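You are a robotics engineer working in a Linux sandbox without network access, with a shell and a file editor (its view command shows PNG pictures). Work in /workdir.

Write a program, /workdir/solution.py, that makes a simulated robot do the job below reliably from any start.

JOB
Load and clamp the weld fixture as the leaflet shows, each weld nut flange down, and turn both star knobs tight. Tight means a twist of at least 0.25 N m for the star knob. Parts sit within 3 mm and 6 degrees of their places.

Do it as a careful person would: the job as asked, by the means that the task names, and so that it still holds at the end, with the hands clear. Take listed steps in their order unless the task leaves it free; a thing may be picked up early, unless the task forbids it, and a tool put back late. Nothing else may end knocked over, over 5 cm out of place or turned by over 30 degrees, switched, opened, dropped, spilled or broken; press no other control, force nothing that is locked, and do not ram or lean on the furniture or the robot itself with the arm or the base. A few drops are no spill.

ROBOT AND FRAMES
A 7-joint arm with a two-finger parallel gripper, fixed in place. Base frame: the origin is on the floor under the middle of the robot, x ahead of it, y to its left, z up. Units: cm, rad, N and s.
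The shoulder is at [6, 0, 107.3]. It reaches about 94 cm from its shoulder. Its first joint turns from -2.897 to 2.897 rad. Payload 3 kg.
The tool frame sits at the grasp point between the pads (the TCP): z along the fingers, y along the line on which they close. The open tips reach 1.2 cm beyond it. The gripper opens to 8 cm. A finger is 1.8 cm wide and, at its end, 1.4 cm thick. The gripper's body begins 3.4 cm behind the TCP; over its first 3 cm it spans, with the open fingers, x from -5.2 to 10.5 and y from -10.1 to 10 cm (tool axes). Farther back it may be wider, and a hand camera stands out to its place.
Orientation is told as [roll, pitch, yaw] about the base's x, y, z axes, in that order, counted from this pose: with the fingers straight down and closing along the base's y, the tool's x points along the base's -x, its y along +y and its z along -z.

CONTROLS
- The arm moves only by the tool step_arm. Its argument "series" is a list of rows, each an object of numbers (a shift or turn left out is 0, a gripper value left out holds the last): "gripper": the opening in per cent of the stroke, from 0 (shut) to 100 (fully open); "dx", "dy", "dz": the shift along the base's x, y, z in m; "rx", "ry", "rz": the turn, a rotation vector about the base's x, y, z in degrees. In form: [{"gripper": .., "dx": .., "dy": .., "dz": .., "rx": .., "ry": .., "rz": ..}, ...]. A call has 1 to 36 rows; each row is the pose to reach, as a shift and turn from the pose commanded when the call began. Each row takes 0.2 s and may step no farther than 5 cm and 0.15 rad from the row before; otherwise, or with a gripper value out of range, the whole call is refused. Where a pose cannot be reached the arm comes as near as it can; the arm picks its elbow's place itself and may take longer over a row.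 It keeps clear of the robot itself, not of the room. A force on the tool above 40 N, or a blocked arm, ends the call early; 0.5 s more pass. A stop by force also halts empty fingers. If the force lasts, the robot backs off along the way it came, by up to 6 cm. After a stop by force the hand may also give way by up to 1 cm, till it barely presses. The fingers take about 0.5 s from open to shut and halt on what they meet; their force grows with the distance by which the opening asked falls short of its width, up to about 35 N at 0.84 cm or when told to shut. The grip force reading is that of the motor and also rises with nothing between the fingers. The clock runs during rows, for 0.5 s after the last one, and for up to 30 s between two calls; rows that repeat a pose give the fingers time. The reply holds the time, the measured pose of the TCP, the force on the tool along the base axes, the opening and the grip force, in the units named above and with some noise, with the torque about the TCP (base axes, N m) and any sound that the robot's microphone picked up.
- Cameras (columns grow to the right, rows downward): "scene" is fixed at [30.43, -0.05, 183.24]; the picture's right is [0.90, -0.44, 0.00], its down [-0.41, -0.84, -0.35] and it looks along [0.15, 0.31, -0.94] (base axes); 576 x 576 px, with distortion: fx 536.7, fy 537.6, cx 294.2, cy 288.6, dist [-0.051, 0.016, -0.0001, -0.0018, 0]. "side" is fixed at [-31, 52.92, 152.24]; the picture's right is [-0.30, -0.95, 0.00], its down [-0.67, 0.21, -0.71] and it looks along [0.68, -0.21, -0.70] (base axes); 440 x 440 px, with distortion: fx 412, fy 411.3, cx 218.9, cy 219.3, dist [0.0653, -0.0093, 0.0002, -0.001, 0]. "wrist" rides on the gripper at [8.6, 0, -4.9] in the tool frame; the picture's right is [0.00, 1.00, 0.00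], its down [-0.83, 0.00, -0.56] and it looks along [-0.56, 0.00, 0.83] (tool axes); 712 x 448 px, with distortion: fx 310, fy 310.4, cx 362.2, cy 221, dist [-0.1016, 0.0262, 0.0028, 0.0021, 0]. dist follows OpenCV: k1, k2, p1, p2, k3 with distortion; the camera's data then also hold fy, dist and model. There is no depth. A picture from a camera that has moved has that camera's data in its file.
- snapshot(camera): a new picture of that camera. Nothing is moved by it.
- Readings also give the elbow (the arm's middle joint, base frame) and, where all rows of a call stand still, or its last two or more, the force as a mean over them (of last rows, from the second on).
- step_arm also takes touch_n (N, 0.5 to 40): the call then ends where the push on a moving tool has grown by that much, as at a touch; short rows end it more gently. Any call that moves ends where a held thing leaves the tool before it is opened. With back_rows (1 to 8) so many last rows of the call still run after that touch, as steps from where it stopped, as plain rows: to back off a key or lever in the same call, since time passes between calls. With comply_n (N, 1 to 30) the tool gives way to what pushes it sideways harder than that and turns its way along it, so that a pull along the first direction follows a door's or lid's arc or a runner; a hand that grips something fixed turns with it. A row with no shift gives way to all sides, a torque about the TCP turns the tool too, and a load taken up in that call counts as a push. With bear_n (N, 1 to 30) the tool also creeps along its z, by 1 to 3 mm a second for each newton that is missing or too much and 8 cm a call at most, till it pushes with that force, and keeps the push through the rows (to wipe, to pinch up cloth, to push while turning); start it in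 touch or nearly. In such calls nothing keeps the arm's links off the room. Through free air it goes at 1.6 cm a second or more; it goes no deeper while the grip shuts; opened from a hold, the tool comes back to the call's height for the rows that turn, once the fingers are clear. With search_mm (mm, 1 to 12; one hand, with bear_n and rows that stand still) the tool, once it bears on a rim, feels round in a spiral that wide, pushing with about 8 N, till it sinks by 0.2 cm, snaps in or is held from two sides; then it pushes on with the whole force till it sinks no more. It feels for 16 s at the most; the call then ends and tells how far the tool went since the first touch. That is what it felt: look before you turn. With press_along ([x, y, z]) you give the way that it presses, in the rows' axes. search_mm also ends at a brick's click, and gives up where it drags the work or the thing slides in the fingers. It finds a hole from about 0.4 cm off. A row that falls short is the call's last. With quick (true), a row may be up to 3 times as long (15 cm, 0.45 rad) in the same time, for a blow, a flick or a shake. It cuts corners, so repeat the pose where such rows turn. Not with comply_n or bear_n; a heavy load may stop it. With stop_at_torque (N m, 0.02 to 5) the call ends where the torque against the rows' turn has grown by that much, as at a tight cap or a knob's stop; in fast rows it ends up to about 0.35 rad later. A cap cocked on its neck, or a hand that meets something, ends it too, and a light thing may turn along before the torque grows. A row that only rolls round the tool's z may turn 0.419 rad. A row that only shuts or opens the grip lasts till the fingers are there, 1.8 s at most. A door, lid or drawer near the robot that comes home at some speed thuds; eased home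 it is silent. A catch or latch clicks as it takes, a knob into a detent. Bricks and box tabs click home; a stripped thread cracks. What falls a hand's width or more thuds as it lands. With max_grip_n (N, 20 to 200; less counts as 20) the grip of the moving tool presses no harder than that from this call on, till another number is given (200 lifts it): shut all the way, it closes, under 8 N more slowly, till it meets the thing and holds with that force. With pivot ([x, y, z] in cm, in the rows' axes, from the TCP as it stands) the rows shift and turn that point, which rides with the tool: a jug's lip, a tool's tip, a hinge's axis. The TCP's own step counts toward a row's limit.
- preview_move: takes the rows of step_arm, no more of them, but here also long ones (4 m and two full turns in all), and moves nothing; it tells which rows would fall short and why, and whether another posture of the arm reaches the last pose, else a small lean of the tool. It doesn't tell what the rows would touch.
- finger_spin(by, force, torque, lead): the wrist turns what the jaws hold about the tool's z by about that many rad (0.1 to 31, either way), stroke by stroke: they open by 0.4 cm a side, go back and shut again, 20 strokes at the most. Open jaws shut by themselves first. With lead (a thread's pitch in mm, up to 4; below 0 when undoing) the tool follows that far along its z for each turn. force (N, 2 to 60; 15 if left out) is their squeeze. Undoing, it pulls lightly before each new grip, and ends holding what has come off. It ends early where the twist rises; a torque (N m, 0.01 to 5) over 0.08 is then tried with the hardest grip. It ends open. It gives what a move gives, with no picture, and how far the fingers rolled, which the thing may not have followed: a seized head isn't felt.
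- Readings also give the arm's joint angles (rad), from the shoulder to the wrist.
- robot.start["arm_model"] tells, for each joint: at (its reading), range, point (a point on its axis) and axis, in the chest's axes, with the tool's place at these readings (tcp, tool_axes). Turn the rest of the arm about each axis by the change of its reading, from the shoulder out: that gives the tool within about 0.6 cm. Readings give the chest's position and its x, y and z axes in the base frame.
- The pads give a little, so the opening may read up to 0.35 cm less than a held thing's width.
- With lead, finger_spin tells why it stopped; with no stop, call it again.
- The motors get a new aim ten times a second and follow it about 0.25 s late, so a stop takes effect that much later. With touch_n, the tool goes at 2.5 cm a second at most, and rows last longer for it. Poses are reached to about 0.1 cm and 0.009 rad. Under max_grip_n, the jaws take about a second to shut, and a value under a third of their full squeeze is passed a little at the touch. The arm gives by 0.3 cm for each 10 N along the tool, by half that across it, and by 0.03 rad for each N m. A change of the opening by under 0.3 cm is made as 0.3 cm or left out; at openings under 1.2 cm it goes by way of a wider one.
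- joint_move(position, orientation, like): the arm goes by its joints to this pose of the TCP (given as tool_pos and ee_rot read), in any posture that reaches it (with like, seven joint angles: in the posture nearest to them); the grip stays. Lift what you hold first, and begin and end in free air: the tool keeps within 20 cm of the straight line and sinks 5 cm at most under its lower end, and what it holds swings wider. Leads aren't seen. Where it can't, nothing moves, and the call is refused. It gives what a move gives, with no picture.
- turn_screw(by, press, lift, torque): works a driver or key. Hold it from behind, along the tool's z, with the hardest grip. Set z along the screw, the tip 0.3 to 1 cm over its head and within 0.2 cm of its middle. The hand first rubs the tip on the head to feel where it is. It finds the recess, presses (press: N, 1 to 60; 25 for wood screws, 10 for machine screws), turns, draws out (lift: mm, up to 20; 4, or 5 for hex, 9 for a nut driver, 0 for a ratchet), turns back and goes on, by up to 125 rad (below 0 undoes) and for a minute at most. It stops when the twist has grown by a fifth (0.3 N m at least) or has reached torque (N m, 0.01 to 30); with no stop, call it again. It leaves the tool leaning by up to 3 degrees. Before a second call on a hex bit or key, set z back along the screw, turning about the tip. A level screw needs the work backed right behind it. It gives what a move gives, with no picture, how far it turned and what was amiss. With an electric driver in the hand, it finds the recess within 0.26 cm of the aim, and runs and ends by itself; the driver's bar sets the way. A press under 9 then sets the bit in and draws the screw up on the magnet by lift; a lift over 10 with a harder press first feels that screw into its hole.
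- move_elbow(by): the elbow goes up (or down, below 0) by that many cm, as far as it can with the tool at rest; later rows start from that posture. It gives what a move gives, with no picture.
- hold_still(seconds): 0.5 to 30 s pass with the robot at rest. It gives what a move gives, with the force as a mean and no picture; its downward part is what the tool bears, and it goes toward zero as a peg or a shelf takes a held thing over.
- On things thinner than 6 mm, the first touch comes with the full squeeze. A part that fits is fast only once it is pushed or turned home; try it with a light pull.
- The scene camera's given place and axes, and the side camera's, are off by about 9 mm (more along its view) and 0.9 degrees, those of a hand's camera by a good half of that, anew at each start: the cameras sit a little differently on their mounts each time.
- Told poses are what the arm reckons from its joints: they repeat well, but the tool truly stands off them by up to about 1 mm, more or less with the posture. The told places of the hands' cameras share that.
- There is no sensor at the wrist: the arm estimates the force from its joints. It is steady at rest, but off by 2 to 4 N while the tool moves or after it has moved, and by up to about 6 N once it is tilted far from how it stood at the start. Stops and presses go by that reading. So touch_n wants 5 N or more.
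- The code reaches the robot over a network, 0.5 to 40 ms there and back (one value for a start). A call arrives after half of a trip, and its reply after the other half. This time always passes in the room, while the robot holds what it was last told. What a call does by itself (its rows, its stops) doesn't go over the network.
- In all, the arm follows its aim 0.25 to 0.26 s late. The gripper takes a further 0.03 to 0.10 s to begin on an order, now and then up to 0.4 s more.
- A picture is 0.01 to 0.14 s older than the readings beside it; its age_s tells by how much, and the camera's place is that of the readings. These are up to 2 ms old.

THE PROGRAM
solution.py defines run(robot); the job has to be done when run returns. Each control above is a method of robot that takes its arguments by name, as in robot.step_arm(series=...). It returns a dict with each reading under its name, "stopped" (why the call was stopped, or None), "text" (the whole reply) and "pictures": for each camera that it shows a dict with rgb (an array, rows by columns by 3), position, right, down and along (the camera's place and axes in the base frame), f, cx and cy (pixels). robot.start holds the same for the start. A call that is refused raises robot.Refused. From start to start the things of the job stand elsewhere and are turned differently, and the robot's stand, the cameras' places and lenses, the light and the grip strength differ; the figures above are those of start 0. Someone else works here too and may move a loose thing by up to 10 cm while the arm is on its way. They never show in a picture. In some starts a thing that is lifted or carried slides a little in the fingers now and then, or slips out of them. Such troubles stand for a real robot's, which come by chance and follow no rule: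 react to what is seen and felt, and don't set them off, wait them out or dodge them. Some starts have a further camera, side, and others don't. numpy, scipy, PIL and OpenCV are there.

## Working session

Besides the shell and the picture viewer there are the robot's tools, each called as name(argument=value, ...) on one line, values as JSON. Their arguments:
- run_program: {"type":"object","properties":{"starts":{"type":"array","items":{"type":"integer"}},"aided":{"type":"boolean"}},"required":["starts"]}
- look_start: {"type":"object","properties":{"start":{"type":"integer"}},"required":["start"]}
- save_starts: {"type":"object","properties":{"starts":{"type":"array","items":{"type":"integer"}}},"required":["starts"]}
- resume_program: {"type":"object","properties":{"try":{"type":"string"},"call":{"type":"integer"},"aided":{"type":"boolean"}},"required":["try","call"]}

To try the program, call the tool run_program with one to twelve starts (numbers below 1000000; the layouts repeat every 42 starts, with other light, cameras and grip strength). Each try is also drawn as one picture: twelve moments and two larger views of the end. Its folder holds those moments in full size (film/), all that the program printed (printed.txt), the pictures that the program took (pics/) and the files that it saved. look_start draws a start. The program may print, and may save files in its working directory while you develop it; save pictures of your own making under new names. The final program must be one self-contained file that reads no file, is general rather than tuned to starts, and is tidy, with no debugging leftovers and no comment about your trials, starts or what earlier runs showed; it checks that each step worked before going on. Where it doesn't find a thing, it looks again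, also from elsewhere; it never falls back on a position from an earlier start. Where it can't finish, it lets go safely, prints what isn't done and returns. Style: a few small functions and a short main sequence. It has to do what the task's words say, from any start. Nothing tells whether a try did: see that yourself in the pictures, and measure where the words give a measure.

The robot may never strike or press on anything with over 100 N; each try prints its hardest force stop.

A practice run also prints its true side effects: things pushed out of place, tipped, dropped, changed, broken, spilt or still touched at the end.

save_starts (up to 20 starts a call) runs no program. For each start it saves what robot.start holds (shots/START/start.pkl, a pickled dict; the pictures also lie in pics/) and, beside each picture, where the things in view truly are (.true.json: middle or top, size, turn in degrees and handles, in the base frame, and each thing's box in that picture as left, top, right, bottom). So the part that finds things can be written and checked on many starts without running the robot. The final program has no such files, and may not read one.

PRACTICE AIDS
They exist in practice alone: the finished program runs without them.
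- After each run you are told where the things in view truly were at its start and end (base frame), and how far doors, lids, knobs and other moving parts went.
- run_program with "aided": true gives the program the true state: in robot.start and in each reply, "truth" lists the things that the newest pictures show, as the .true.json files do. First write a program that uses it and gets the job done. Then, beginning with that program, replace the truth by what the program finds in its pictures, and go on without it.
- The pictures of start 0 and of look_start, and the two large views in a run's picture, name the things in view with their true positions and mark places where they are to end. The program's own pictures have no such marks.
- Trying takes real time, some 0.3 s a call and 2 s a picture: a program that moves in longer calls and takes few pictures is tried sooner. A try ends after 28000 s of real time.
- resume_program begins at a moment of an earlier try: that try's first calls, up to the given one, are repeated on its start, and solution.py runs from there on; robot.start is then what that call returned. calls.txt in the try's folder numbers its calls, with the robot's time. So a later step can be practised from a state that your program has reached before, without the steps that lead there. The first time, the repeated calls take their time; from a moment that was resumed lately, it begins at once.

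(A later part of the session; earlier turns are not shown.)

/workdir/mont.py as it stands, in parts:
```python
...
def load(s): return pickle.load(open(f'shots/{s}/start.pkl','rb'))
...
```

```bash
cd /workdir; cat > tr.py <<'E'
import json,glob,collections,numpy as np,pickle
def truth(s):
    T={}
    for f in glob.glob(f'shots/{s}/pics/*.true.json'):
        for t in json.load(open(f))['things']:
            T[(t['name'],tuple(t.get('centre',t.get('top'))))]=t
    return list(T.values())
if __name__=='__main__':
  for s in range(60):
    T=truth(s)
    far=[(t['name'],round(float(np.hypot(t['centre'][0]-6,t['centre'][1])),1)) for t in T if np.hypot(t['centre'][0]-6,t['centre'][1])>77]
    odd=[(t['name'],t['centre'],t['tilt'],t['foot_top_z']) for t in T if t['tilt'] or t['foot_top_z'][0]!=74]
    print(s,far,odd)
  print([t['centre'] for t in truth(0)][:4],[t['centre'] for t in truth(42)][:4])
E
python3 tr.py
```

```text
0 [] []
1 [] []
2 [] []
3 [('door stay bracket', 82.7), ('weld nut', 80.9), ('weld nut', 84.7)] []
4 [('backing block', 80.3), ('door stay bracket', 80.9)] []
5 [('backing block', 85.3), ('clamp strap', 81.0), ('weld nut', 79.3), ('star knob', 77.9)] []
6 [] []
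7 [('hinge doubler', 81.3), ('angle cleat', 81.4), ('weld nut', 79.8)] []
8 [('pilot pin', 80.0), ('hinge doubler', 81.1), ('weld nut', 83.5)] [('pilot pin', [22.9, 69.0, 77.1], 0, [74.6, 79.6])]
9 [('backing block', 83.7), ('door stay bracket', 82.8), ('pilot pin', 84.9)] []
10 [('door stay bracket', 85.6)] []
11 [('weld nut', 82.3)] []
12 [('angle cleat', 81.5), ('star knob', 78.7)] []
13 [('backing block', 88.8), ('angle cleat', 84.2)] []
14 [] []
15 [('backing block', 78.2), ('door stay bracket', 78.4), ('clamp strap', 77.3)] []
16 [('pilot pin', 77.3)] []
17 [('pilot pin', 80.7), ('pilot pin', 80.3), ('weld nut', 78.9)] []
18 [('hinge doubler', 85.5)] []
19 [] []
20 [('hinge doubler', 81.9), ('pilot pin', 80.1)] []
21 [('door stay bracket', 78.6), ('hinge doubler', 83.0)] [('pilot pin', [37.4, 67.2, 77.1], 0, [74.6, 79.6])]
22 [('pilot pin', 78.2), ('weld nut', 83.6)] []
23 [('door stay bracket', 83.2), ('clamp strap', 79.3)] []
24 [('door stay bracket', 82.7), ('pilot pin', 80.4), ('angle cleat', 77.5), ('clamp strap', 78.2)] []
25 [('backing block', 86.4), ('pilot pin', 80.0), ('angle cleat', 86.6), ('hinge doubler', 77.0), ('weld nut', 82.3)] []
26 [] [('pilot pin', [65.1, -6.7, 76.4], 26, [73.6, 79.3])]
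27 [] []
28 [('clamp strap', 78.1), ('weld nut', 77.1), ('weld nut', 84.8)] []
29 [('backing block', 77.7)] []
30 [('clamp strap', 77.4), ('pilot pin', 81.7), ('angle cleat', 83.8), ('weld nut', 79.9), ('weld nut', 83.2)] []
31 [] []
32 [('angle cleat', 86.4)] []
33 [('pilot pin', 79.6), ('weld nut', 78.6), ('weld nut', 87.1)] []
34 [('pilot pin', 77.4), ('pilot pin', 83.6)] []
35 [('angle cleat', 84.6), ('weld nut', 79.5), ('weld nut', 83.9)] []
36 [('hinge doubler', 80.8), ('angle cleat', 79.1)] [('pilot pin', [34.5, 41.5, 76.4], 26, [73.7, 79.2])]
37 [('backing block', 87.2), ('door stay bracket', 79.6), ('pilot pin', 84.2), ('angle cleat', 79.8)] []
38 [('weld nut', 80.6)] []
39 [('hinge doubler', 82.4), ('clamp strap', 77.3)] []
40 [] []
41 [('weld nut', 87.2), ('weld nut', 79.3)] []
42 [] []
43 [] []
44 [] []
45 [('door stay bracket', 82.7), ('weld nut', 80.9), ('weld nut', 84.7)] []
46 [('backing block', 80.3), ('door stay bracket', 80.9)] []
47 [('backing block', 85.3), ('clamp strap', 81.0), ('weld nut', 79.3), ('star knob', 77.9)] []
48 [] []
49 [('hinge doubler', 81.3), ('angle cleat', 81.4), ('weld nut', 79.8)] []
50 [('pilot pin', 80.0), ('hinge doubler', 81.1), ('weld nut', 83.5)] [('pilot pin', [22.9, 69.0, 77.1], 0, [74.6, 79.6])]
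51 [('backing block', 83.7), ('door stay bracket', 82.8), ('pilot pin', 84.9)] []
52 [('door stay bracket', 85.6)] []
53 [('weld nut', 82.3)] []
54 [('angle cleat', 81.5), ('star knob', 78.7)] []
55 [('backing block', 88.8), ('angle cleat', 84.2)] []
56 [] []
57 [('backing block', 78.2), ('door stay bracket', 78.4), ('clamp strap', 77.3)] []
58 [('pilot pin', 77.3)] []
59 [('pilot pin', 80.7), ('pilot pin', 80.3), ('weld nut', 78.9)] []
[[28.2, 58.3, 76.0], [32.8, 25.8, 74.9], [79.1, 4.3, 75.9], [45.9, 54.5, 76.5]] [[28.2, 58.3, 76.0], [32.8, 25.8, 74.9], [79.1, 4.3, 75.9], [45.9, 54.5, 76.5]]
```

```bash
cd /workdir; cat > cam.py <<'E'
import numpy as np,cv2,pickle
def K(p): return np.array([[p['f'],0,p['cx']],[0,p.get('fy',p['f']),p['cy']],[0,0,1.]])
def Rm(p): return np.array([p['right'],p['down'],p['along']],float).T
def ray(p,uv):
    n=cv2.undistortPoints(np.array(uv,float).reshape(-1,1,2),K(p),np.array(p['dist'],float)).reshape(-1,2)
    return np.c_[n,np.ones(len(n))]@Rm(p).T
def onz(p,uv,z):
    r=ray(p,uv); o=np.array(p['position'],float)
    return o+r*((z-o[2])/r[:,2])[:,None]
def tri(ps,uvs):
    A=np.zeros((3,3));b=np.zeros(3)
    for p,uv in zip(ps,uvs):
        r=ray(p,uv)[0];r/=np.linalg.norm(r);M=np.eye(3)-np.outer(r,r);A+=M;b+=M@np.array(p['position'])
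    return np.linalg.solve(A,b)
def load(s): return pickle.load(open(f'/workdir/shots/{s}/start.pkl','rb'))
E
python3 -c "
from cam import *
d=load(0)['pictures'];s=d['scene'];si=d['side']
print(onz(s,[(190,199.3),(364.3,252)],74))
print(tri([s,si],[(403.3,126.7),(108,75)]))
print(tri([s,si],[(364.3,252),(182,158)]))
print(onz(s,[(50+490/3,50+758/3),(50+922/3,50+898/3),(50+982/3,50+692/3),(50+568/3,50+566/3)],75))
cv2.imwrite('v/a.png',cv2.resize(si['rgb'],None,fx=3,fy=3,interpolation=cv2.INTER_CUBIC)[...,::-1])
"
```

```text
[[36.5075398  67.20848791 74.        ]
 [66.37845663 37.5987956  74.        ]]
[ 76.81244506  48.47635151 101.78379684]
[63.4669221  34.50363523 82.56029303]
[[31.41359117 41.07977357 75.        ]
 [54.13466682 18.55494929 75.        ]
 [65.31158479 30.0386411  75.        ]
 [42.55910175 52.41098987 75.        ]]
```

View /workdir/v/a.png

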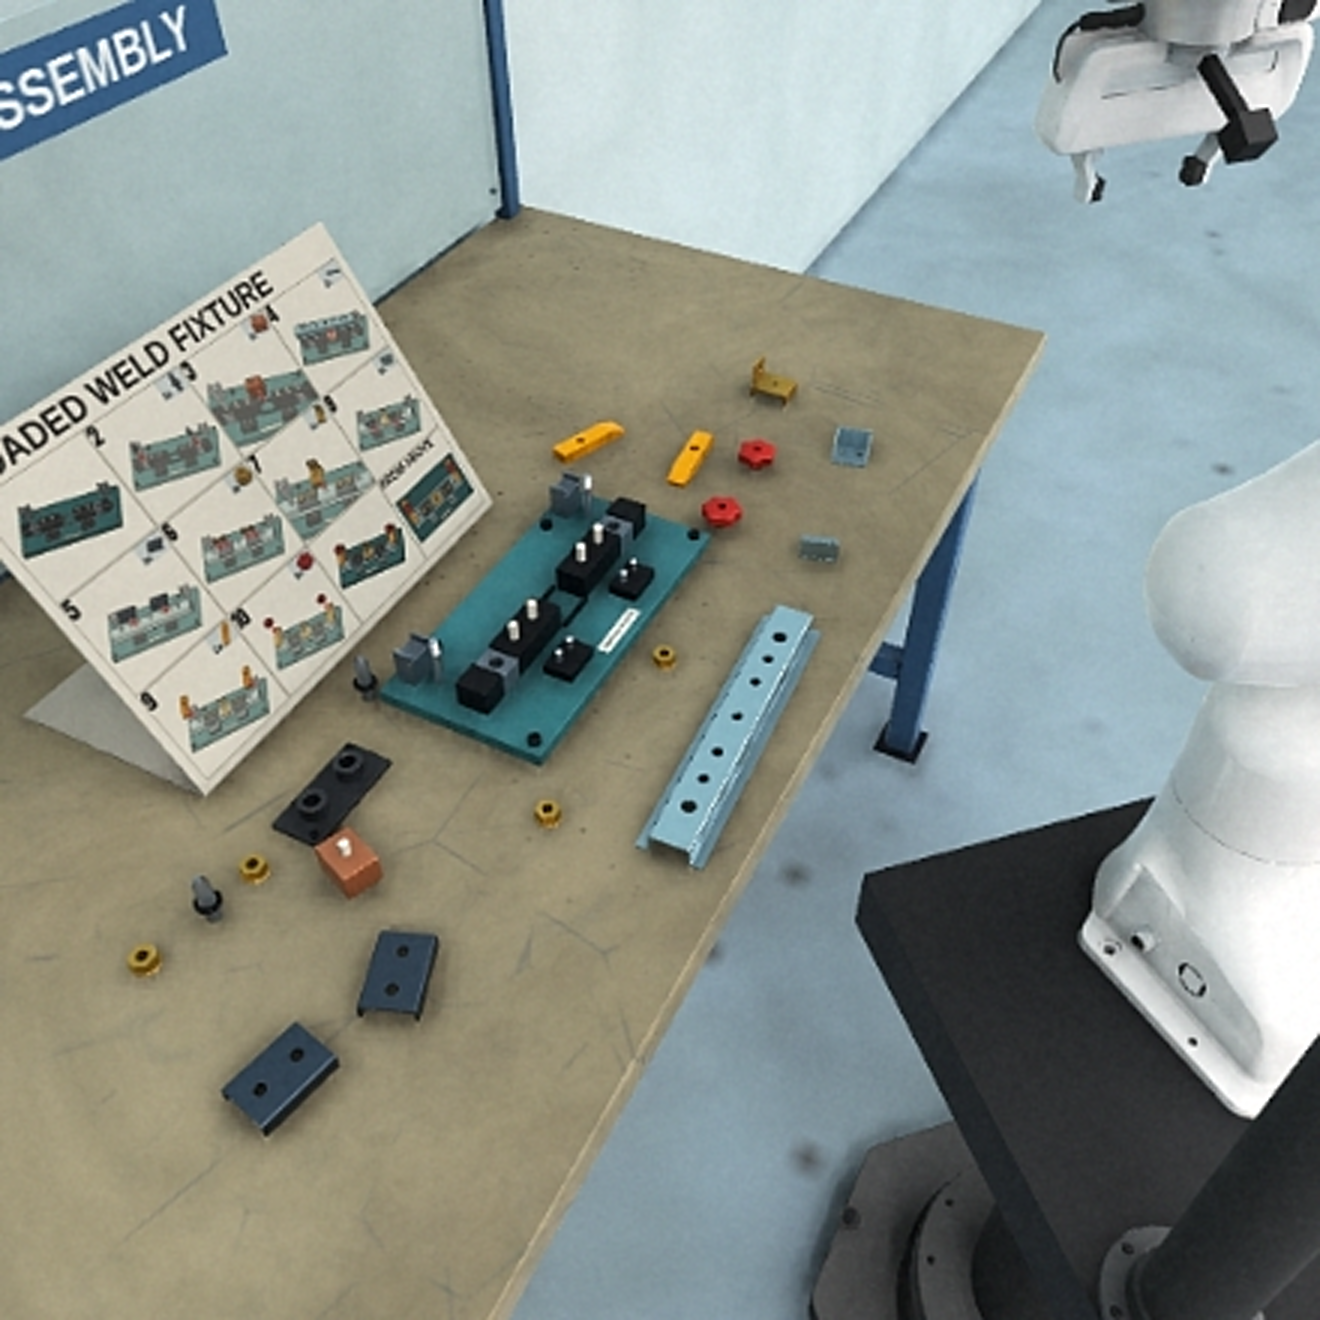

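```bash
cd /workdir; cat > devlib.py <<'E'
import numpy as np, pickle, cv2
from scipy.spatial.transform import Rotation as Rot
R0=np.diag([-1.,1,-1])
def rz(a): return Rot.from_euler('z',a).as_matrix()
def toolR(yaw,pitch=0): return rz(yaw)@Rot.from_euler('y',-pitch).as_matrix()@R0
class Arm:
    def __init__(s,robot):
        s.r=robot; s.last=robot.start
        s.p=np.array(robot.start['tool_pos'],float); s.R=Rot.from_euler('xyz',robot.start['ee_rot']).as_matrix()@R0
        s.log=[]
    def go(s,p,R=None,g=None,step=4.,hold=0,**kw):
        p=np.array(p,float); R=s.R if R is None else R
        while True:
            d=p-s.p; rv=Rot.from_matrix(R@s.R.T).as_rotvec()
            n=max(1,int(np.ceil(max(np.linalg.norm(d)/step,np.linalg.norm(rv)/0.14))))
            m=min(n,36-hold)
            rows=[dict(zip(('dx','dy','dz','rx','ry','rz'),[*map(float,d*k/n/100),*map(float,np.degrees(rv*k/n))])) for k in list(range(1,m+1))+[m]*hold]
            if g is not None:
                for r in rows: r['gripper']=float(g)
            s.last=o=s.r.step_arm(series=rows,**kw)
            s.p=s.p+d*m/n; s.R=Rot.from_rotvec(rv*m/n).as_matrix()@s.R
            if o['stopped']:
                s.p=np.array(o['tool_pos']); s.R=Rot.from_euler('xyz',o['ee_rot']).as_matrix()@R0
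                print('STOP',o['text']); return o
            if m==n: return o
    def snap(s,tag,cam='wrist'):
        o=s.r.snapshot(camera=cam); s.log.append((tag,o)); return o
    def save(s): pickle.dump(s.log,open('log.pkl','wb'))
CAM=np.array([8.6,0,-4.9]); ALONG=np.array([-.5614,0,.8275])
def lookpose(t,d,yaw,pitch):
    R=toolR(yaw,pitch); return np.array(t)-R@(CAM+d*ALONG),R
E
cat devlib.py > solution.py; cat >> solution.py <<'E'
def run(robot):
    a=Arm(robot)
    yaw=np.radians(45.2); u=np.array([np.sin(yaw),-np.cos(yaw),0]); v=np.array([np.cos(yaw),np.sin(yaw),0])
    F=np.array([48.4,35.5,75.]); L=np.array([51.4,52.4,74]); up=v*np.sin(.49)+np.array([0,0,np.cos(.49)])
    o=a.go([42,29,108],toolR(yaw)); print(o['text']); print({k:(type(x)) for k,x in o.items()}, list(o.get('pictures',{})))
    o=a.snap('top'); print(o['text'],list(o))
    p,R=lookpose(L+up*16,28,yaw,.49); a.go(p,R); a.snap('leaf')
    for h,xs in ((22.5,(-15,-5,5,15)),(14,(15,5,-5,-15)),(7,(-15,-5,5,15))):
        for x in xs:
            pit=.49 if h>10 else .3
            p,R=lookpose(L+up*(h+1)+u*x,14.5,yaw,pit); o=a.go(p,R); print(p.round(1),o['tool_pos'],o['ee_rot']); a.snap(f'leaf_{h}_{x}')
    a.go(a.p+[0,0,8]-v*5)
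    for x in (0,-9,9):
        p,R=lookpose(F+u*x,22,yaw,0); a.go(p,R); a.snap(f'fix_{x}')
    for x in (9,0,-9):
        p,R=lookpose(F+u*x,20,yaw,-.5); o=a.go(p,R); print(p.round(1),o['tool_pos'],o['ee_rot']); a.snap(f'fixtop_{x}')
    a.save()
E
```

```text
(no output)
```

run_program(starts=[0], aided=true)

```text
start 0: the program ran to its end; ended at 32 s after 41 calls; force stops 0; side effects: none; picture: runs/005_start0/film.png
truly, at the start (base frame, cm): backing block middle [28.2, 58.3, 76.0], turned -155.0 degrees; hinge pillar middle [32.8, 25.8, 74.9], turned 138.0 degrees; door stay bracket middle [79.1, 4.3, 75.9], turned -44.0 degrees; pilot pin middle [45.9, 54.5, 76.5], turned 100.0 degrees; hinge doubler middle [18.1, 56.3, 74.7], turned -23.0 degrees; angle cleat middle [52.6, 9.9, 75.2], turned -116.0 degrees; clamp strap middle [76.0, 26.6, 74.6], turned 25.0 degrees; pilot pin middle [27.4, 68.3, 76.5], turned -146.0 degrees; hinge doubler middle [13.0, 64.8, 74.7], turned -56.0 degrees; angle cleat middle [65.7, 0.8, 75.2], turned 57.0 degrees; clamp strap middle [69.6, 17.3, 74.6], turned -130.0 degrees; weld nut middle [25.0, 73.0, 74.5], turned 75.0 degrees; weld nut middle [42.5, 29.0, 74.5], turned 136.0 degrees; weld nut middle [30.6, 65.2, 74.5], turned -38.0 degrees; weld nut middle [28.9, 43.0, 74.5], turned -160.0 degrees; star knob middle [59.3, 17.6, 75.0], turned 64.0 degrees
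truly, at the end (base frame, cm): backing block middle [28.2, 58.3, 76.0], turned -155.0 degrees; hinge pillar middle [32.8, 25.8, 74.9], turned 138.0 degrees; door stay bracket middle [79.1, 4.3, 75.9], turned -44.0 degrees; pilot pin middle [45.9, 54.5, 76.5], turned 100.0 degrees; hinge doubler middle [18.1, 56.3, 74.7], turned -23.0 degrees; angle cleat middle [52.6, 9.9, 75.2], turned -116.0 degrees; clamp strap middle [76.0, 26.6, 74.6], turned 25.0 degrees; pilot pin middle [27.4, 68.3, 76.5], turned -146.0 degrees; hinge doubler middle [13.0, 64.8, 74.7], turned -56.0 degrees; angle cleat middle [65.7, 0.8, 75.2], turned 57.0 degrees; clamp strap middle [69.6, 17.3, 74.6], turned -130.0 degrees; weld nut middle [25.0, 73.0, 74.5], turned 75.0 degrees; weld nut middle [42.5, 29.0, 74.5], turned 136.0 degrees; weld nut middle [30.6, 65.2, 74.5], turned -38.0 degrees; weld nut middle [28.9, 43.0, 74.5], turned -160.0 degrees; star knob middle [59.3, 17.6, 75.0], turned 64.0 degrees
t: 2.8
tool_pos: [42.02, 29.06, 108.0]
ee_rot: [-0.005, 0.001, 0.791]
wrist_force: [-1.6, 0.5, 0.0]
ft_torque: [-0.16, -0.25, 0.04]
gripper_width: 7.99
gripper_force: 0.0
joint angles: [0.333, -0.274, 0.328, 2.33, 0.093, 1.075, -0.185]
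elbow: [4.21, 2.23, 139.81]
joints allow a turn about the tool's z of: [2.967, -3.491]
chest position: [-0.0, 0.0, 107.29]
chest axes: [[1.0, 0.0, 0.0], [0.0, 1.0, -0.0001], [0.0, 0.0001, 1.0]]
{'stopped': <class 'NoneType'>, 'text': <class 'str'>, 't': <class 'float'>, 'tool_pos': <class 'list'>, 'ee_rot': <class 'list'>, 'wrist_force': <class 'list'>, 'ft_torque': <class 'list'>, 'gripper_width': <class 'float'>, 'gripper_force': <class 'float'>, 'joint angles': <class 'list'>, 'elbow': <class 'list'>, "joints allow a turn about the tool's z of": <class 'list'>, 'chest position': <class 'list'>, 'chest axes': <class 'list'>, 'truth': <class 'list'>, 'pictures': <class 'dict'>} []
taken ['stopped', 'text', 'taken', 'truth', 'pictures']
[ 46.5  68.7 101.2] [46.45, 68.74, 101.28] [-0.003, -0.487, 0.787]
[ 53.6  61.7 101.2] [53.51, 61.73, 101.19] [0.0, -0.49, 0.789]
[ 60.7  54.6 101.2] [60.65, 54.66, 101.25] [-0.002, -0.489, 0.787]
[ 67.8  47.6 101.2] [67.64, 47.67, 101.28] [0.0, -0.49, 0.789]
[64.9 44.8 93.7] [65.02, 44.76, 93.75] [-0.001, -0.488, 0.787]
[57.9 51.8 93.7] [57.88, 51.82, 93.72] [-0.001, -0.488, 0.787]
[50.8 58.8 93.7] [50.79, 58.79, 93.73] [-0.004, -0.49, 0.787]
[43.7 65.9 93.7] [43.65, 65.86, 93.68] [-0.004, -0.488, 0.789]
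[42.2 64.5 88. ] [42.2, 64.42, 87.99] [-0.003, -0.3, 0.787]
[49.3 57.4 88. ] [49.34, 57.37, 88.01] [0.0, -0.3, 0.789]
[56.4 50.4 88. ] [56.38, 50.36, 87.96] [0.002, -0.3, 0.791]
[63.5 43.3 88. ] [63.55, 43.27, 88.01] [0.002, -0.3, 0.791]
[57.1 31.5 86.5] [57.09, 31.52, 86.51] [0.002, 0.503, 0.785]
[50.7 37.8 86.5] [50.75, 37.86, 86.47] [-0.002, 0.501, 0.784]
[44.3 44.2 86.5] [44.38, 44.11, 86.49] [-0.002, 0.503, 0.784]
```

```bash
cd /workdir; ls runs/005_start0 runs/005_start0/pics | head -40; cat runs/005_start0/calls.txt | head -5 | cut -c1-300; python3 -c "
import pickle,cv2,numpy as np
L=pickle.load(open('runs/005_start0/log.pkl','rb'))
print([t for t,o in L]); print(L[0][1]['taken'], L[0][1]['truth'][:2])
ims=[o['pictures']['wrist']['rgb'] for t,o in L]
c=lambda im: cv2.resize(im[40:340,190:530],None,fx=2,fy=2,interpolation=cv2.INTER_CUBIC)
cv2.imwrite('v/l1.png',np.vstack([np.hstack([c(ims[i]) for i in (2,3)]),np.hstack([c(ims[i]) for i in (4,5)])])[...,::-1])
cv2.imwrite('v/l2.png',np.vstack([np.hstack([c(ims[i]) for i in (9,8)]),np.hstack([c(ims[i]) for i in (7,6)])])[...,::-1])
cv2.imwrite('v/l3.png',np.vstack([np.hstack([c(ims[i]) for i in (10,11)]),np.hstack([c(ims[i]) for i in (12,13)])])[...,::-1])
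cv2.imwrite('v/f.png',np.vstack([np.hstack([ims[i] for i in (14,18)]),np.hstack([ims[i] for i in (15,19)]),np.hstack([ims[i] for i in (16,17)])])[...,::-1])
"
```

```text
runs/005_start0:
calls.txt
film
film.png
log.pkl
pics
printed.txt
solution.py

runs/005_start0/pics:
000_scene.json
000_scene.png
000_side.json
000_side.png
000_wrist.json
000_wrist.png
002_wrist.json
002_wrist.png
004_wrist.json
004_wrist.png
007_wrist.json
007_wrist.png
009_wrist.json
009_wrist.png
011_wrist.json
011_wrist.png
013_wrist.json
013_wrist.png
016_wrist.json
016_wrist.png
018_wrist.json
018_wrist.png
020_wrist.json
020_wrist.png
022_wrist.json
022_wrist.png
025_wrist.json
025_wrist.png
027_wrist.json
027_wrist.png
1 2.8 s step_arm
2 2.8 s snapshot
3 4.3 s step_arm
4 4.3 s snapshot
5 6.0 s step_arm
['top', 'leaf', 'leaf_22.5_-15', 'leaf_22.5_-5', 'leaf_22.5_5', 'leaf_22.5_15', 'leaf_14_15', 'leaf_14_5', 'leaf_14_-5', 'leaf_14_-15', 'leaf_7_-15', 'leaf_7_-5', 'leaf_7_5', 'leaf_7_15', 'fix_0', 'fix_-9', 'fix_9', 'fixtop_9', 'fixtop_0', 'fixtop_-9']
 [{'name': 'backing block', 'centre': [28.2, 58.3, 76.0], 'size': [4.0, 3.0, 4.0], 'yaw': -155.0, 'tilt': 0, 'foot_top_z': [74.0, 78.0]}, {'name': 'hinge pillar', 'centre': [32.8, 25.8, 74.9], 'size': [28.4, 5.6, 1.9], 'yaw': 138.0, 'tilt': 0, 'foot_top_z': [74.0, 75.9]}]
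```

View /workdir/v/l1.png

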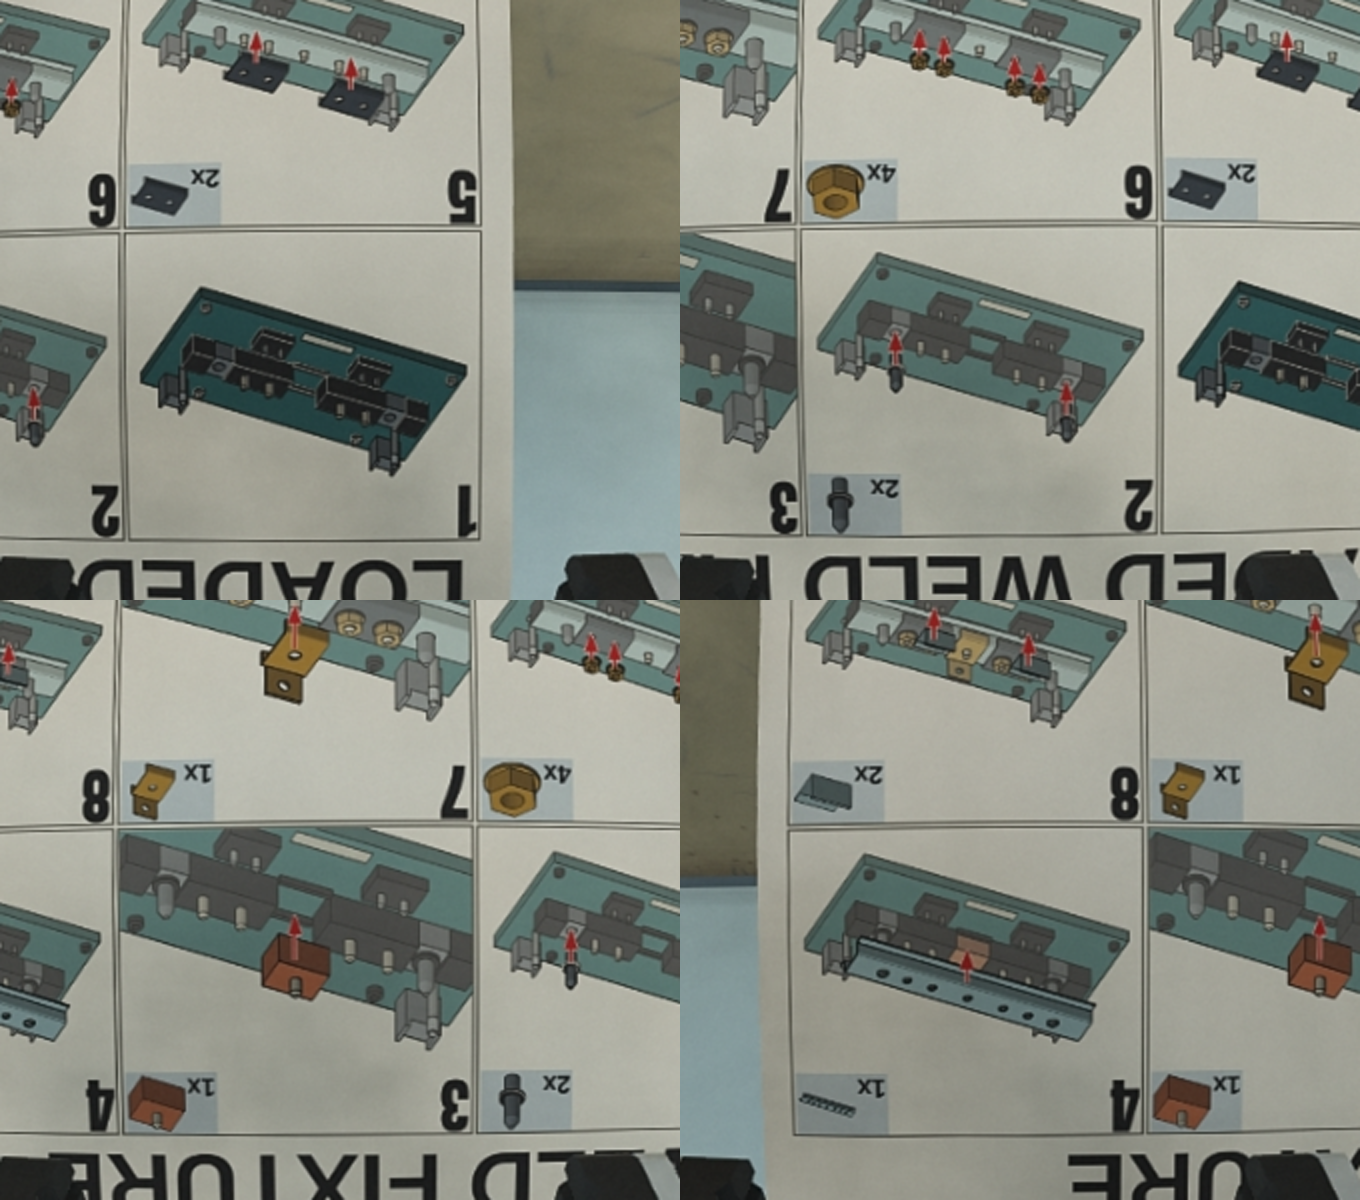

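View /workdir/v/l2.png

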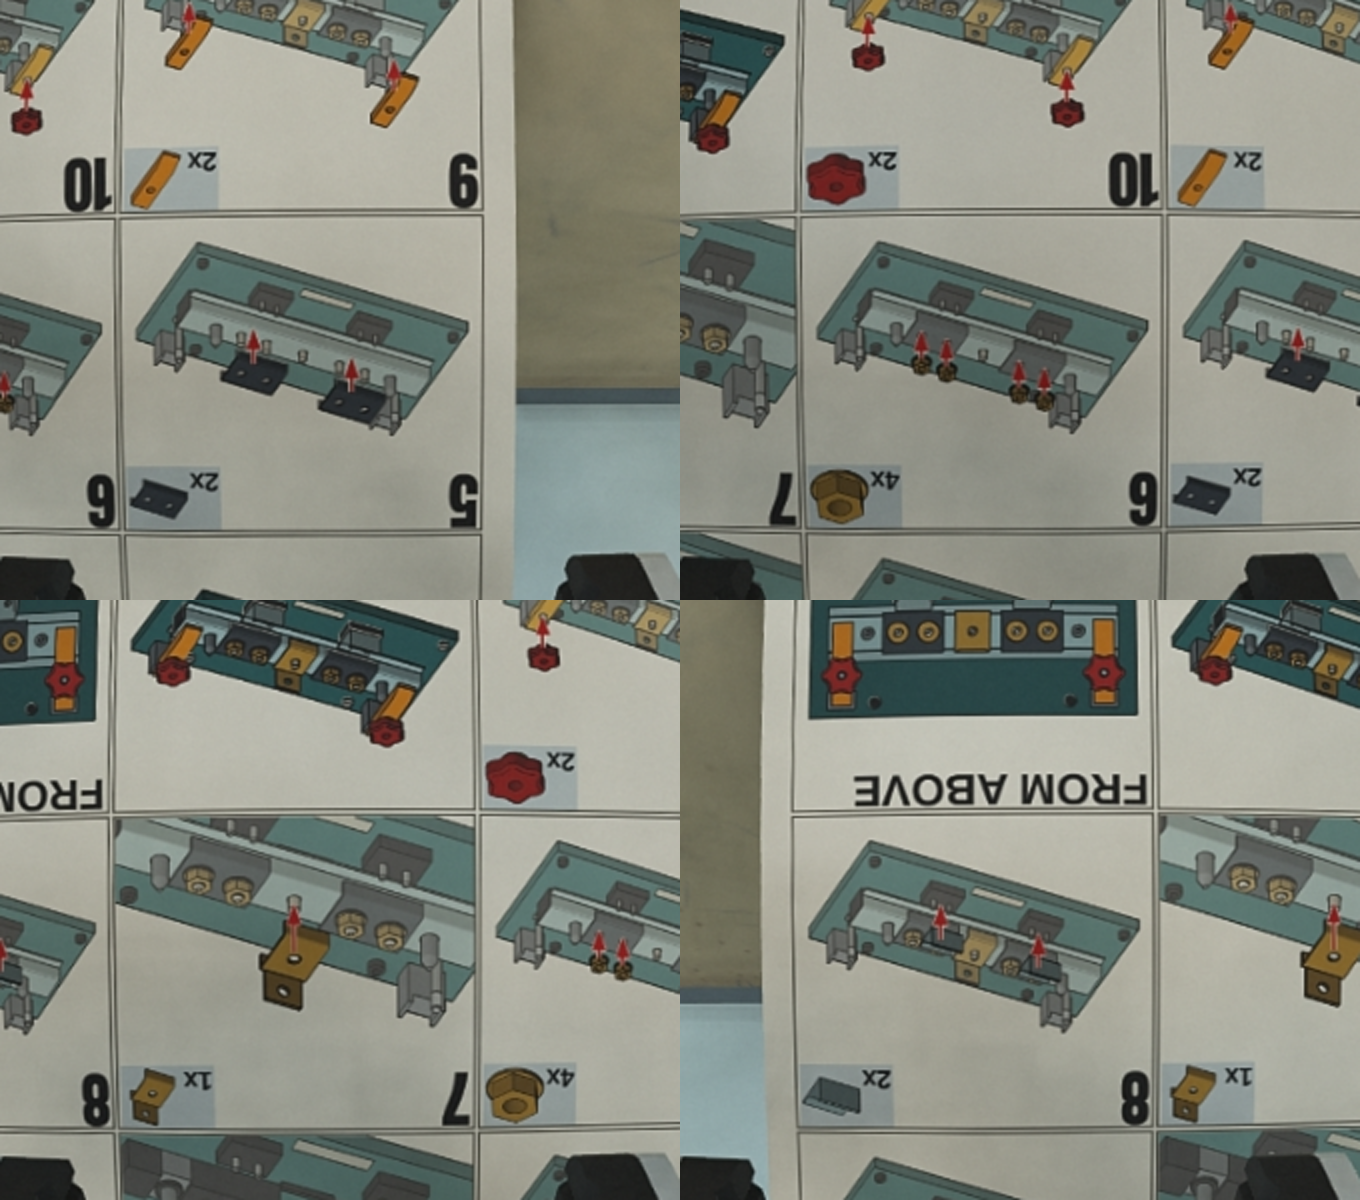

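View /workdir/v/l3.png

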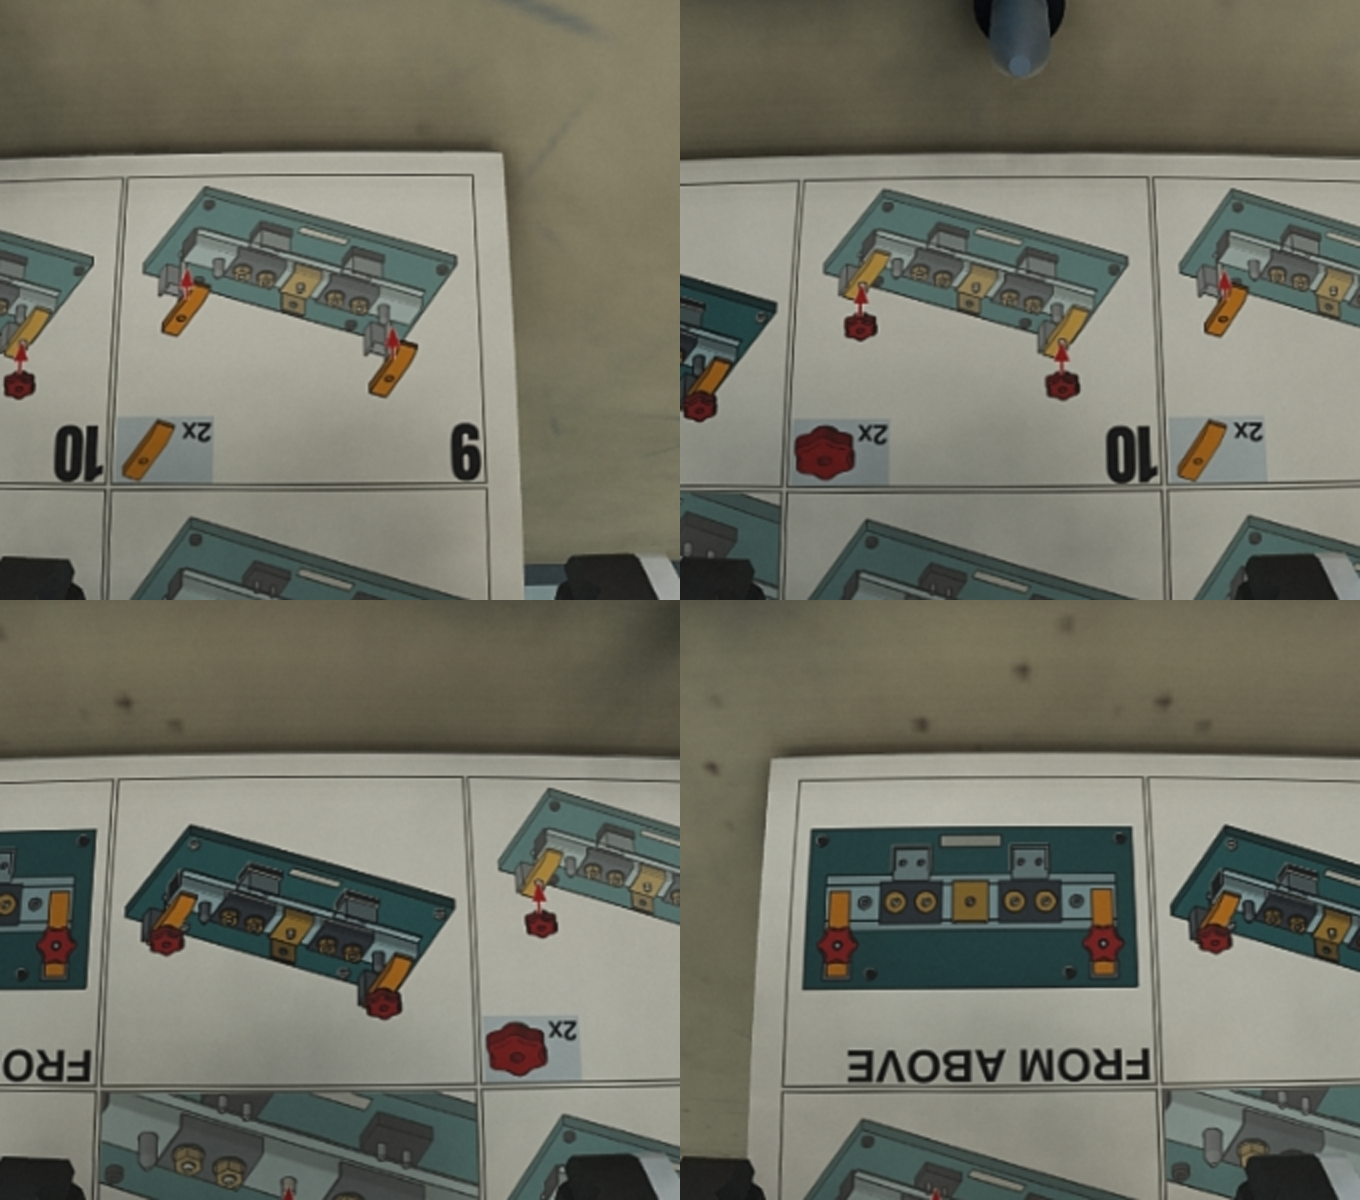

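View /workdir/v/f.png

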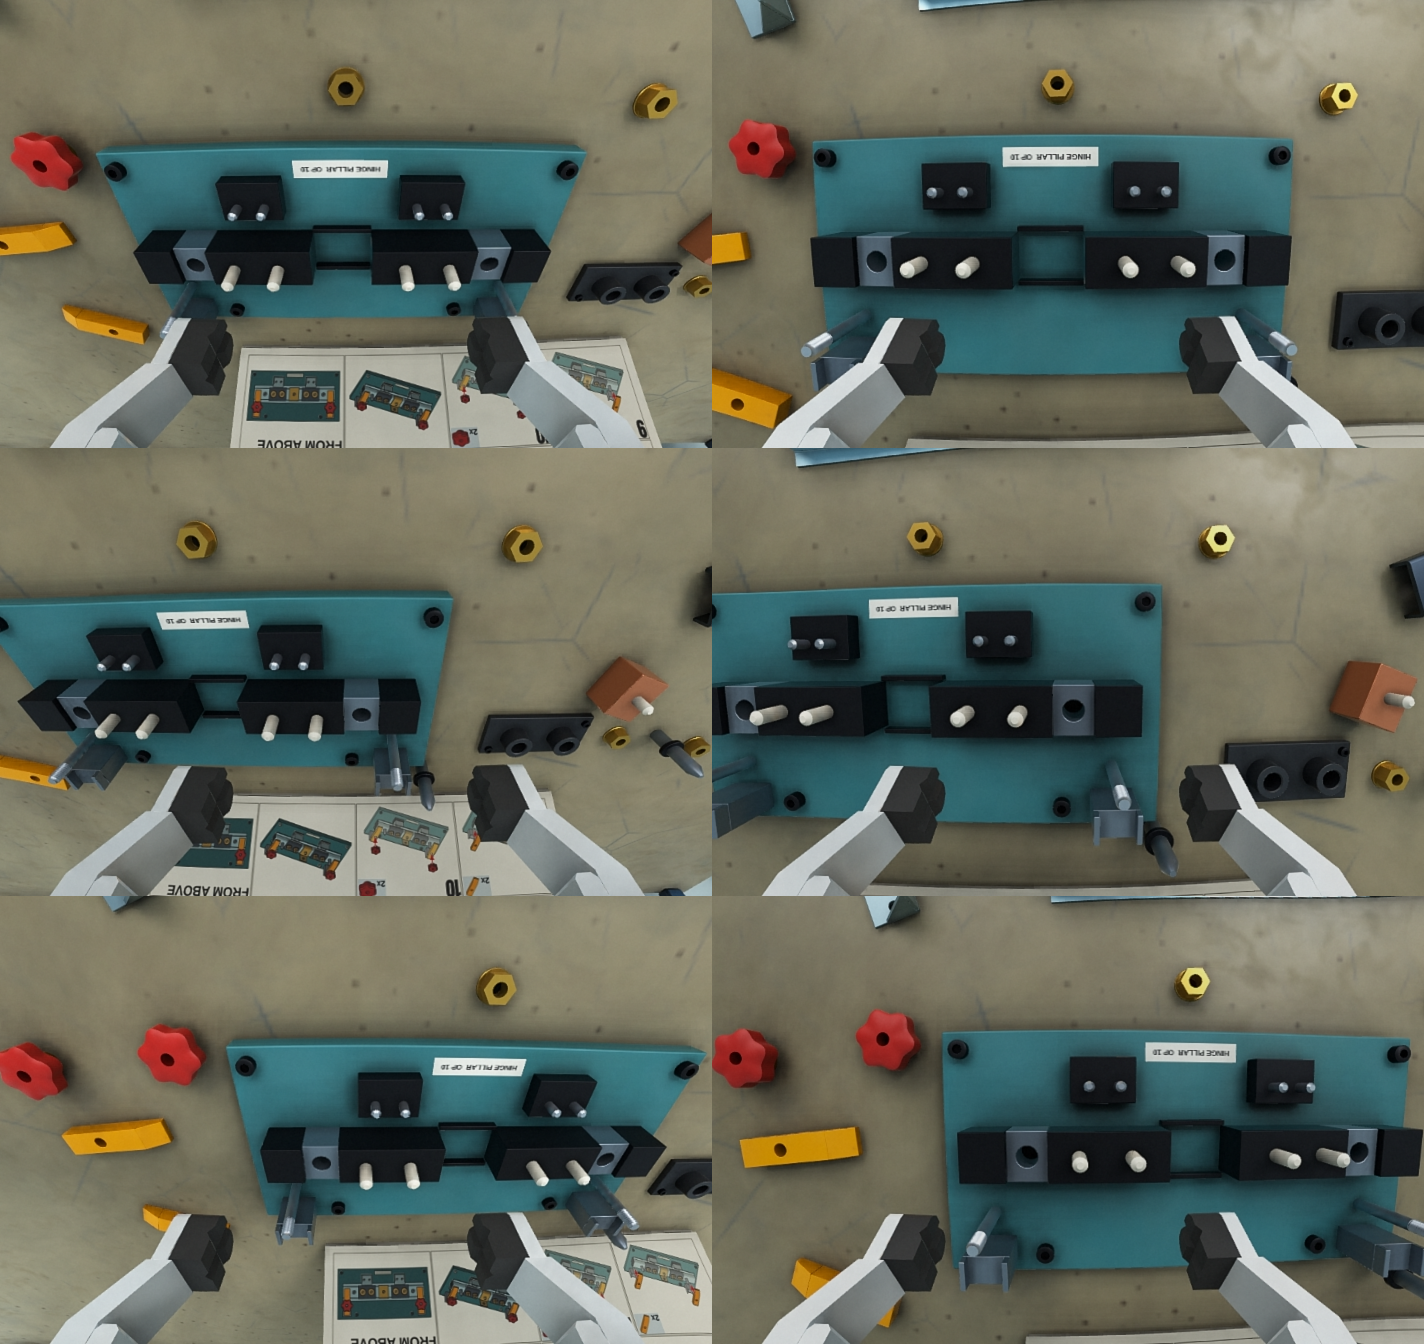

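```bash
cd /workdir; cat devlib.py > solution.py; cat >> solution.py <<'E'
def run(robot):
    a=Arm(robot)
    yaw=np.radians(45.2); u=np.array([np.sin(yaw),-np.cos(yaw),0]); v=np.array([np.cos(yaw),np.sin(yaw),0])
    F=np.array([48.4,35.5,75.]); L=np.array([51.4,52.4,74]); up=v*np.sin(.49)+np.array([0,0,np.cos(.49)])
    a.go([42,29,108],toolR(yaw))
    for h,x in ((14,15),(6,15),(6,5),(6,-15)):
        pit=.1
        p,R=lookpose(L+up*(h-1)+u*x,12,yaw,.25); o=a.go(p,R); print(p.round(1),o['tool_pos'],o['ee_rot']); a.snap(f'leaf_{h}_{x}')
    a.go(a.p+[0,0,8]-v*8)
    def view(tag,t,d,y,pit,zmin):
        p,R=lookpose(t,d,y,pit); p[2]=max(p[2],zmin)
        a.go([*a.p[:2],max(a.p[2],90)]); a.go([*p[:2],max(p[2],90)],R); o=a.go(p,hold=1); a.snap(tag)
        a.log[-1][1]['state']={k:o[k] for k in ('tool_pos','ee_rot','joint angles')}
    for x in (-10,0,10):
        for dy,pit in ((0,0),(0,-.55),(1.3,-.2),(-1.3,-.2)):
            view(f'fix_{x}_{dy}_{pit}',F+u*x+[0,0,3],17,yaw+dy,pit,87)
    view('fix_b',F+[0,0,3]-v*4,22,yaw+2.6,-.1,90)
    things=dict(block=(28.2,58.3,76),pin=(27.4,68.3,76),doubler=(18.1,56.3,75),nut=(28.9,43,74.5),pillarL=(25,32.8,75),pillarR=(40.5,18.8,75),cleat=(52.6,9.9,75),cleat2=(65.7,.8,75),knob=(59.3,17.6,75),strap=(69.6,17.3,75),bracket=(79.1,4.3,76))
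    for n,t in things.items():
        az=np.arctan2(t[1],t[0]-6)
        for dy,pit in ((0,.2),(0,-.45),(1.5,0),(-1.5,0)):
            view(f'{n}_{dy}_{pit}',t,14,az+dy,pit,82 if n in('block','pin') else 80)
    a.go(a.p+[0,0,15])
    a.save()
E
```

```text
(no output)
```

run_program(starts=[0])

```text
start 0: the program ran to its end; ended at 292 s after 239 calls; force stops 0; side effects: none; picture: runs/006_start0/film.png
truly, at the start (base frame, cm): backing block middle [28.2, 58.3, 76.0], turned -155.0 degrees; hinge pillar middle [32.8, 25.8, 74.9], turned 138.0 degrees; door stay bracket middle [79.1, 4.3, 75.9], turned -44.0 degrees; pilot pin middle [45.9, 54.5, 76.5], turned 100.0 degrees; hinge doubler middle [18.1, 56.3, 74.7], turned -23.0 degrees; angle cleat middle [52.6, 9.9, 75.2], turned -116.0 degrees; clamp strap middle [76.0, 26.6, 74.6], turned 25.0 degrees; pilot pin middle [27.4, 68.3, 76.5], turned -146.0 degrees; hinge doubler middle [13.0, 64.8, 74.7], turned -56.0 degrees; angle cleat middle [65.7, 0.8, 75.2], turned 57.0 degrees; clamp strap middle [69.6, 17.3, 74.6], turned -130.0 degrees; weld nut middle [25.0, 73.0, 74.5], turned 75.0 degrees; weld nut middle [42.5, 29.0, 74.5], turned 136.0 degrees; weld nut middle [30.6, 65.2, 74.5], turned -38.0 degrees; weld nut middle [28.9, 43.0, 74.5], turned -160.0 degrees; star knob middle [59.3, 17.6, 75.0], turned 64.0 degrees
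truly, at the end (base frame, cm): backing block middle [28.2, 58.3, 76.0], turned -155.0 degrees; hinge pillar middle [32.8, 25.8, 74.9], turned 138.0 degrees; door stay bracket middle [79.1, 4.3, 75.9], turned -44.0 degrees; pilot pin middle [45.9, 54.5, 76.5], turned 100.0 degrees; hinge doubler middle [18.1, 56.3, 74.7], turned -23.0 degrees; angle cleat middle [52.6, 9.9, 75.2], turned -116.0 degrees; clamp strap middle [76.0, 26.6, 74.6], turned 25.0 degrees; pilot pin middle [27.4, 68.3, 76.5], turned -146.0 degrees; hinge doubler middle [13.0, 64.8, 74.7], turned -56.0 degrees; angle cleat middle [65.7, 0.8, 75.2], turned 57.0 degrees; clamp strap middle [69.6, 17.3, 74.6], turned -130.0 degrees; weld nut middle [25.0, 73.0, 74.5], turned 75.0 degrees; weld nut middle [42.5, 29.0, 74.5], turned 136.0 degrees; weld nut middle [30.6, 65.2, 74.5], turned -38.0 degrees; weld nut middle [28.9, 43.0, 74.5], turned -160.0 degrees; star knob middle [59.3, 17.6, 75.0], turned 64.0 degrees
[66.7 46.6 90.8] [66.71, 46.6, 90.76] [-0.002, -0.244, 0.787]
[64.1 43.9 83.7] [64.09, 43.89, 83.83] [0.002, -0.252, 0.785]
[57.  50.9 83.7] [57.04, 50.96, 83.78] [0.0, -0.25, 0.784]
[42.8 65.  83.7] [42.83, 65.04, 83.72] [-0.002, -0.248, 0.784]
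```

```bash
cd /workdir; python3 -c "
import pickle,cv2,numpy as np
L=pickle.load(open('runs/006_start0/log.pkl','rb'))
print([(i,t) for i,(t,o) in enumerate(L)])
ims=[o['pictures']['wrist']['rgb'] for t,o in L]
c=lambda im: cv2.resize(im[60:340,210:510][::-1,::-1],None,fx=2.5,fy=2.5,interpolation=cv2.INTER_CUBIC)
cv2.imwrite('v/l1.png',np.vstack([np.hstack([c(ims[i]) for i in (0,1)]),np.hstack([c(ims[i]) for i in (2,3)])])[...,::-1])
c=lambda im: cv2.resize(im[120:300,272:452][::-1,::-1],None,fx=2,fy=2,interpolation=cv2.INTER_CUBIC)
rows=[np.hstack([c(ims[i]) for i in range(k,k+4)]) for k in range(17,len(ims),4)]
cv2.imwrite('v/p1.png',np.vstack(rows[:5])[...,::-1]);cv2.imwrite('v/p2.png',np.vstack(rows[6:])[...,::-1])
"
```

```text
[(0, 'leaf_14_15'), (1, 'leaf_6_15'), (2, 'leaf_6_5'), (3, 'leaf_6_-15'), (4, 'fix_-10_0_0'), (5, 'fix_-10_0_-0.55'), (6, 'fix_-10_1.3_-0.2'), (7, 'fix_-10_-1.3_-0.2'), (8, 'fix_0_0_0'), (9, 'fix_0_0_-0.55'), (10, 'fix_0_1.3_-0.2'), (11, 'fix_0_-1.3_-0.2'), (12, 'fix_10_0_0'), (13, 'fix_10_0_-0.55'), (14, 'fix_10_1.3_-0.2'), (15, 'fix_10_-1.3_-0.2'), (16, 'fix_b'), (17, 'block_0_0.2'), (18, 'block_0_-0.45'), (19, 'block_1.5_0'), (20, 'block_-1.5_0'), (21, 'pin_0_0.2'), (22, 'pin_0_-0.45'), (23, 'pin_1.5_0'), (24, 'pin_-1.5_0'), (25, 'doubler_0_0.2'), (26, 'doubler_0_-0.45'), (27, 'doubler_1.5_0'), (28, 'doubler_-1.5_0'), (29, 'nut_0_0.2'), (30, 'nut_0_-0.45'), (31, 'nut_1.5_0'), (32, 'nut_-1.5_0'), (33, 'pillarL_0_0.2'), (34, 'pillarL_0_-0.45'), (35, 'pillarL_1.5_0'), (36, 'pillarL_-1.5_0'), (37, 'pillarR_0_0.2'), (38, 'pillarR_0_-0.45'), (39, 'pillarR_1.5_0'), (40, 'pillarR_-1.5_0'), (41, 'cleat_0_0.2'), (42, 'cleat_0_-0.45'), (43, 'cleat_1.5_0'), (44, 'cleat_-1.5_0'), (45, 'cleat2_0_0.2'), (46, 'cleat2_0_-0.45'), (47, 'cleat2_1.5_0'), (48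, 'cleat2_-1.5_0'), (49, 'knob_0_0.2'), (50, 'knob_0_-0.45'), (51, 'knob_1.5_0'), (52, 'knob_-1.5_0'), (53, 'strap_0_0.2'), (54, 'strap_0_-0.45'), (55, 'strap_1.5_0'), (56, 'strap_-1.5_0'), (57, 'bracket_0_0.2'), (58, 'bracket_0_-0.45'), (59, 'bracket_1.5_0'), (60, 'bracket_-1.5_0')]
```

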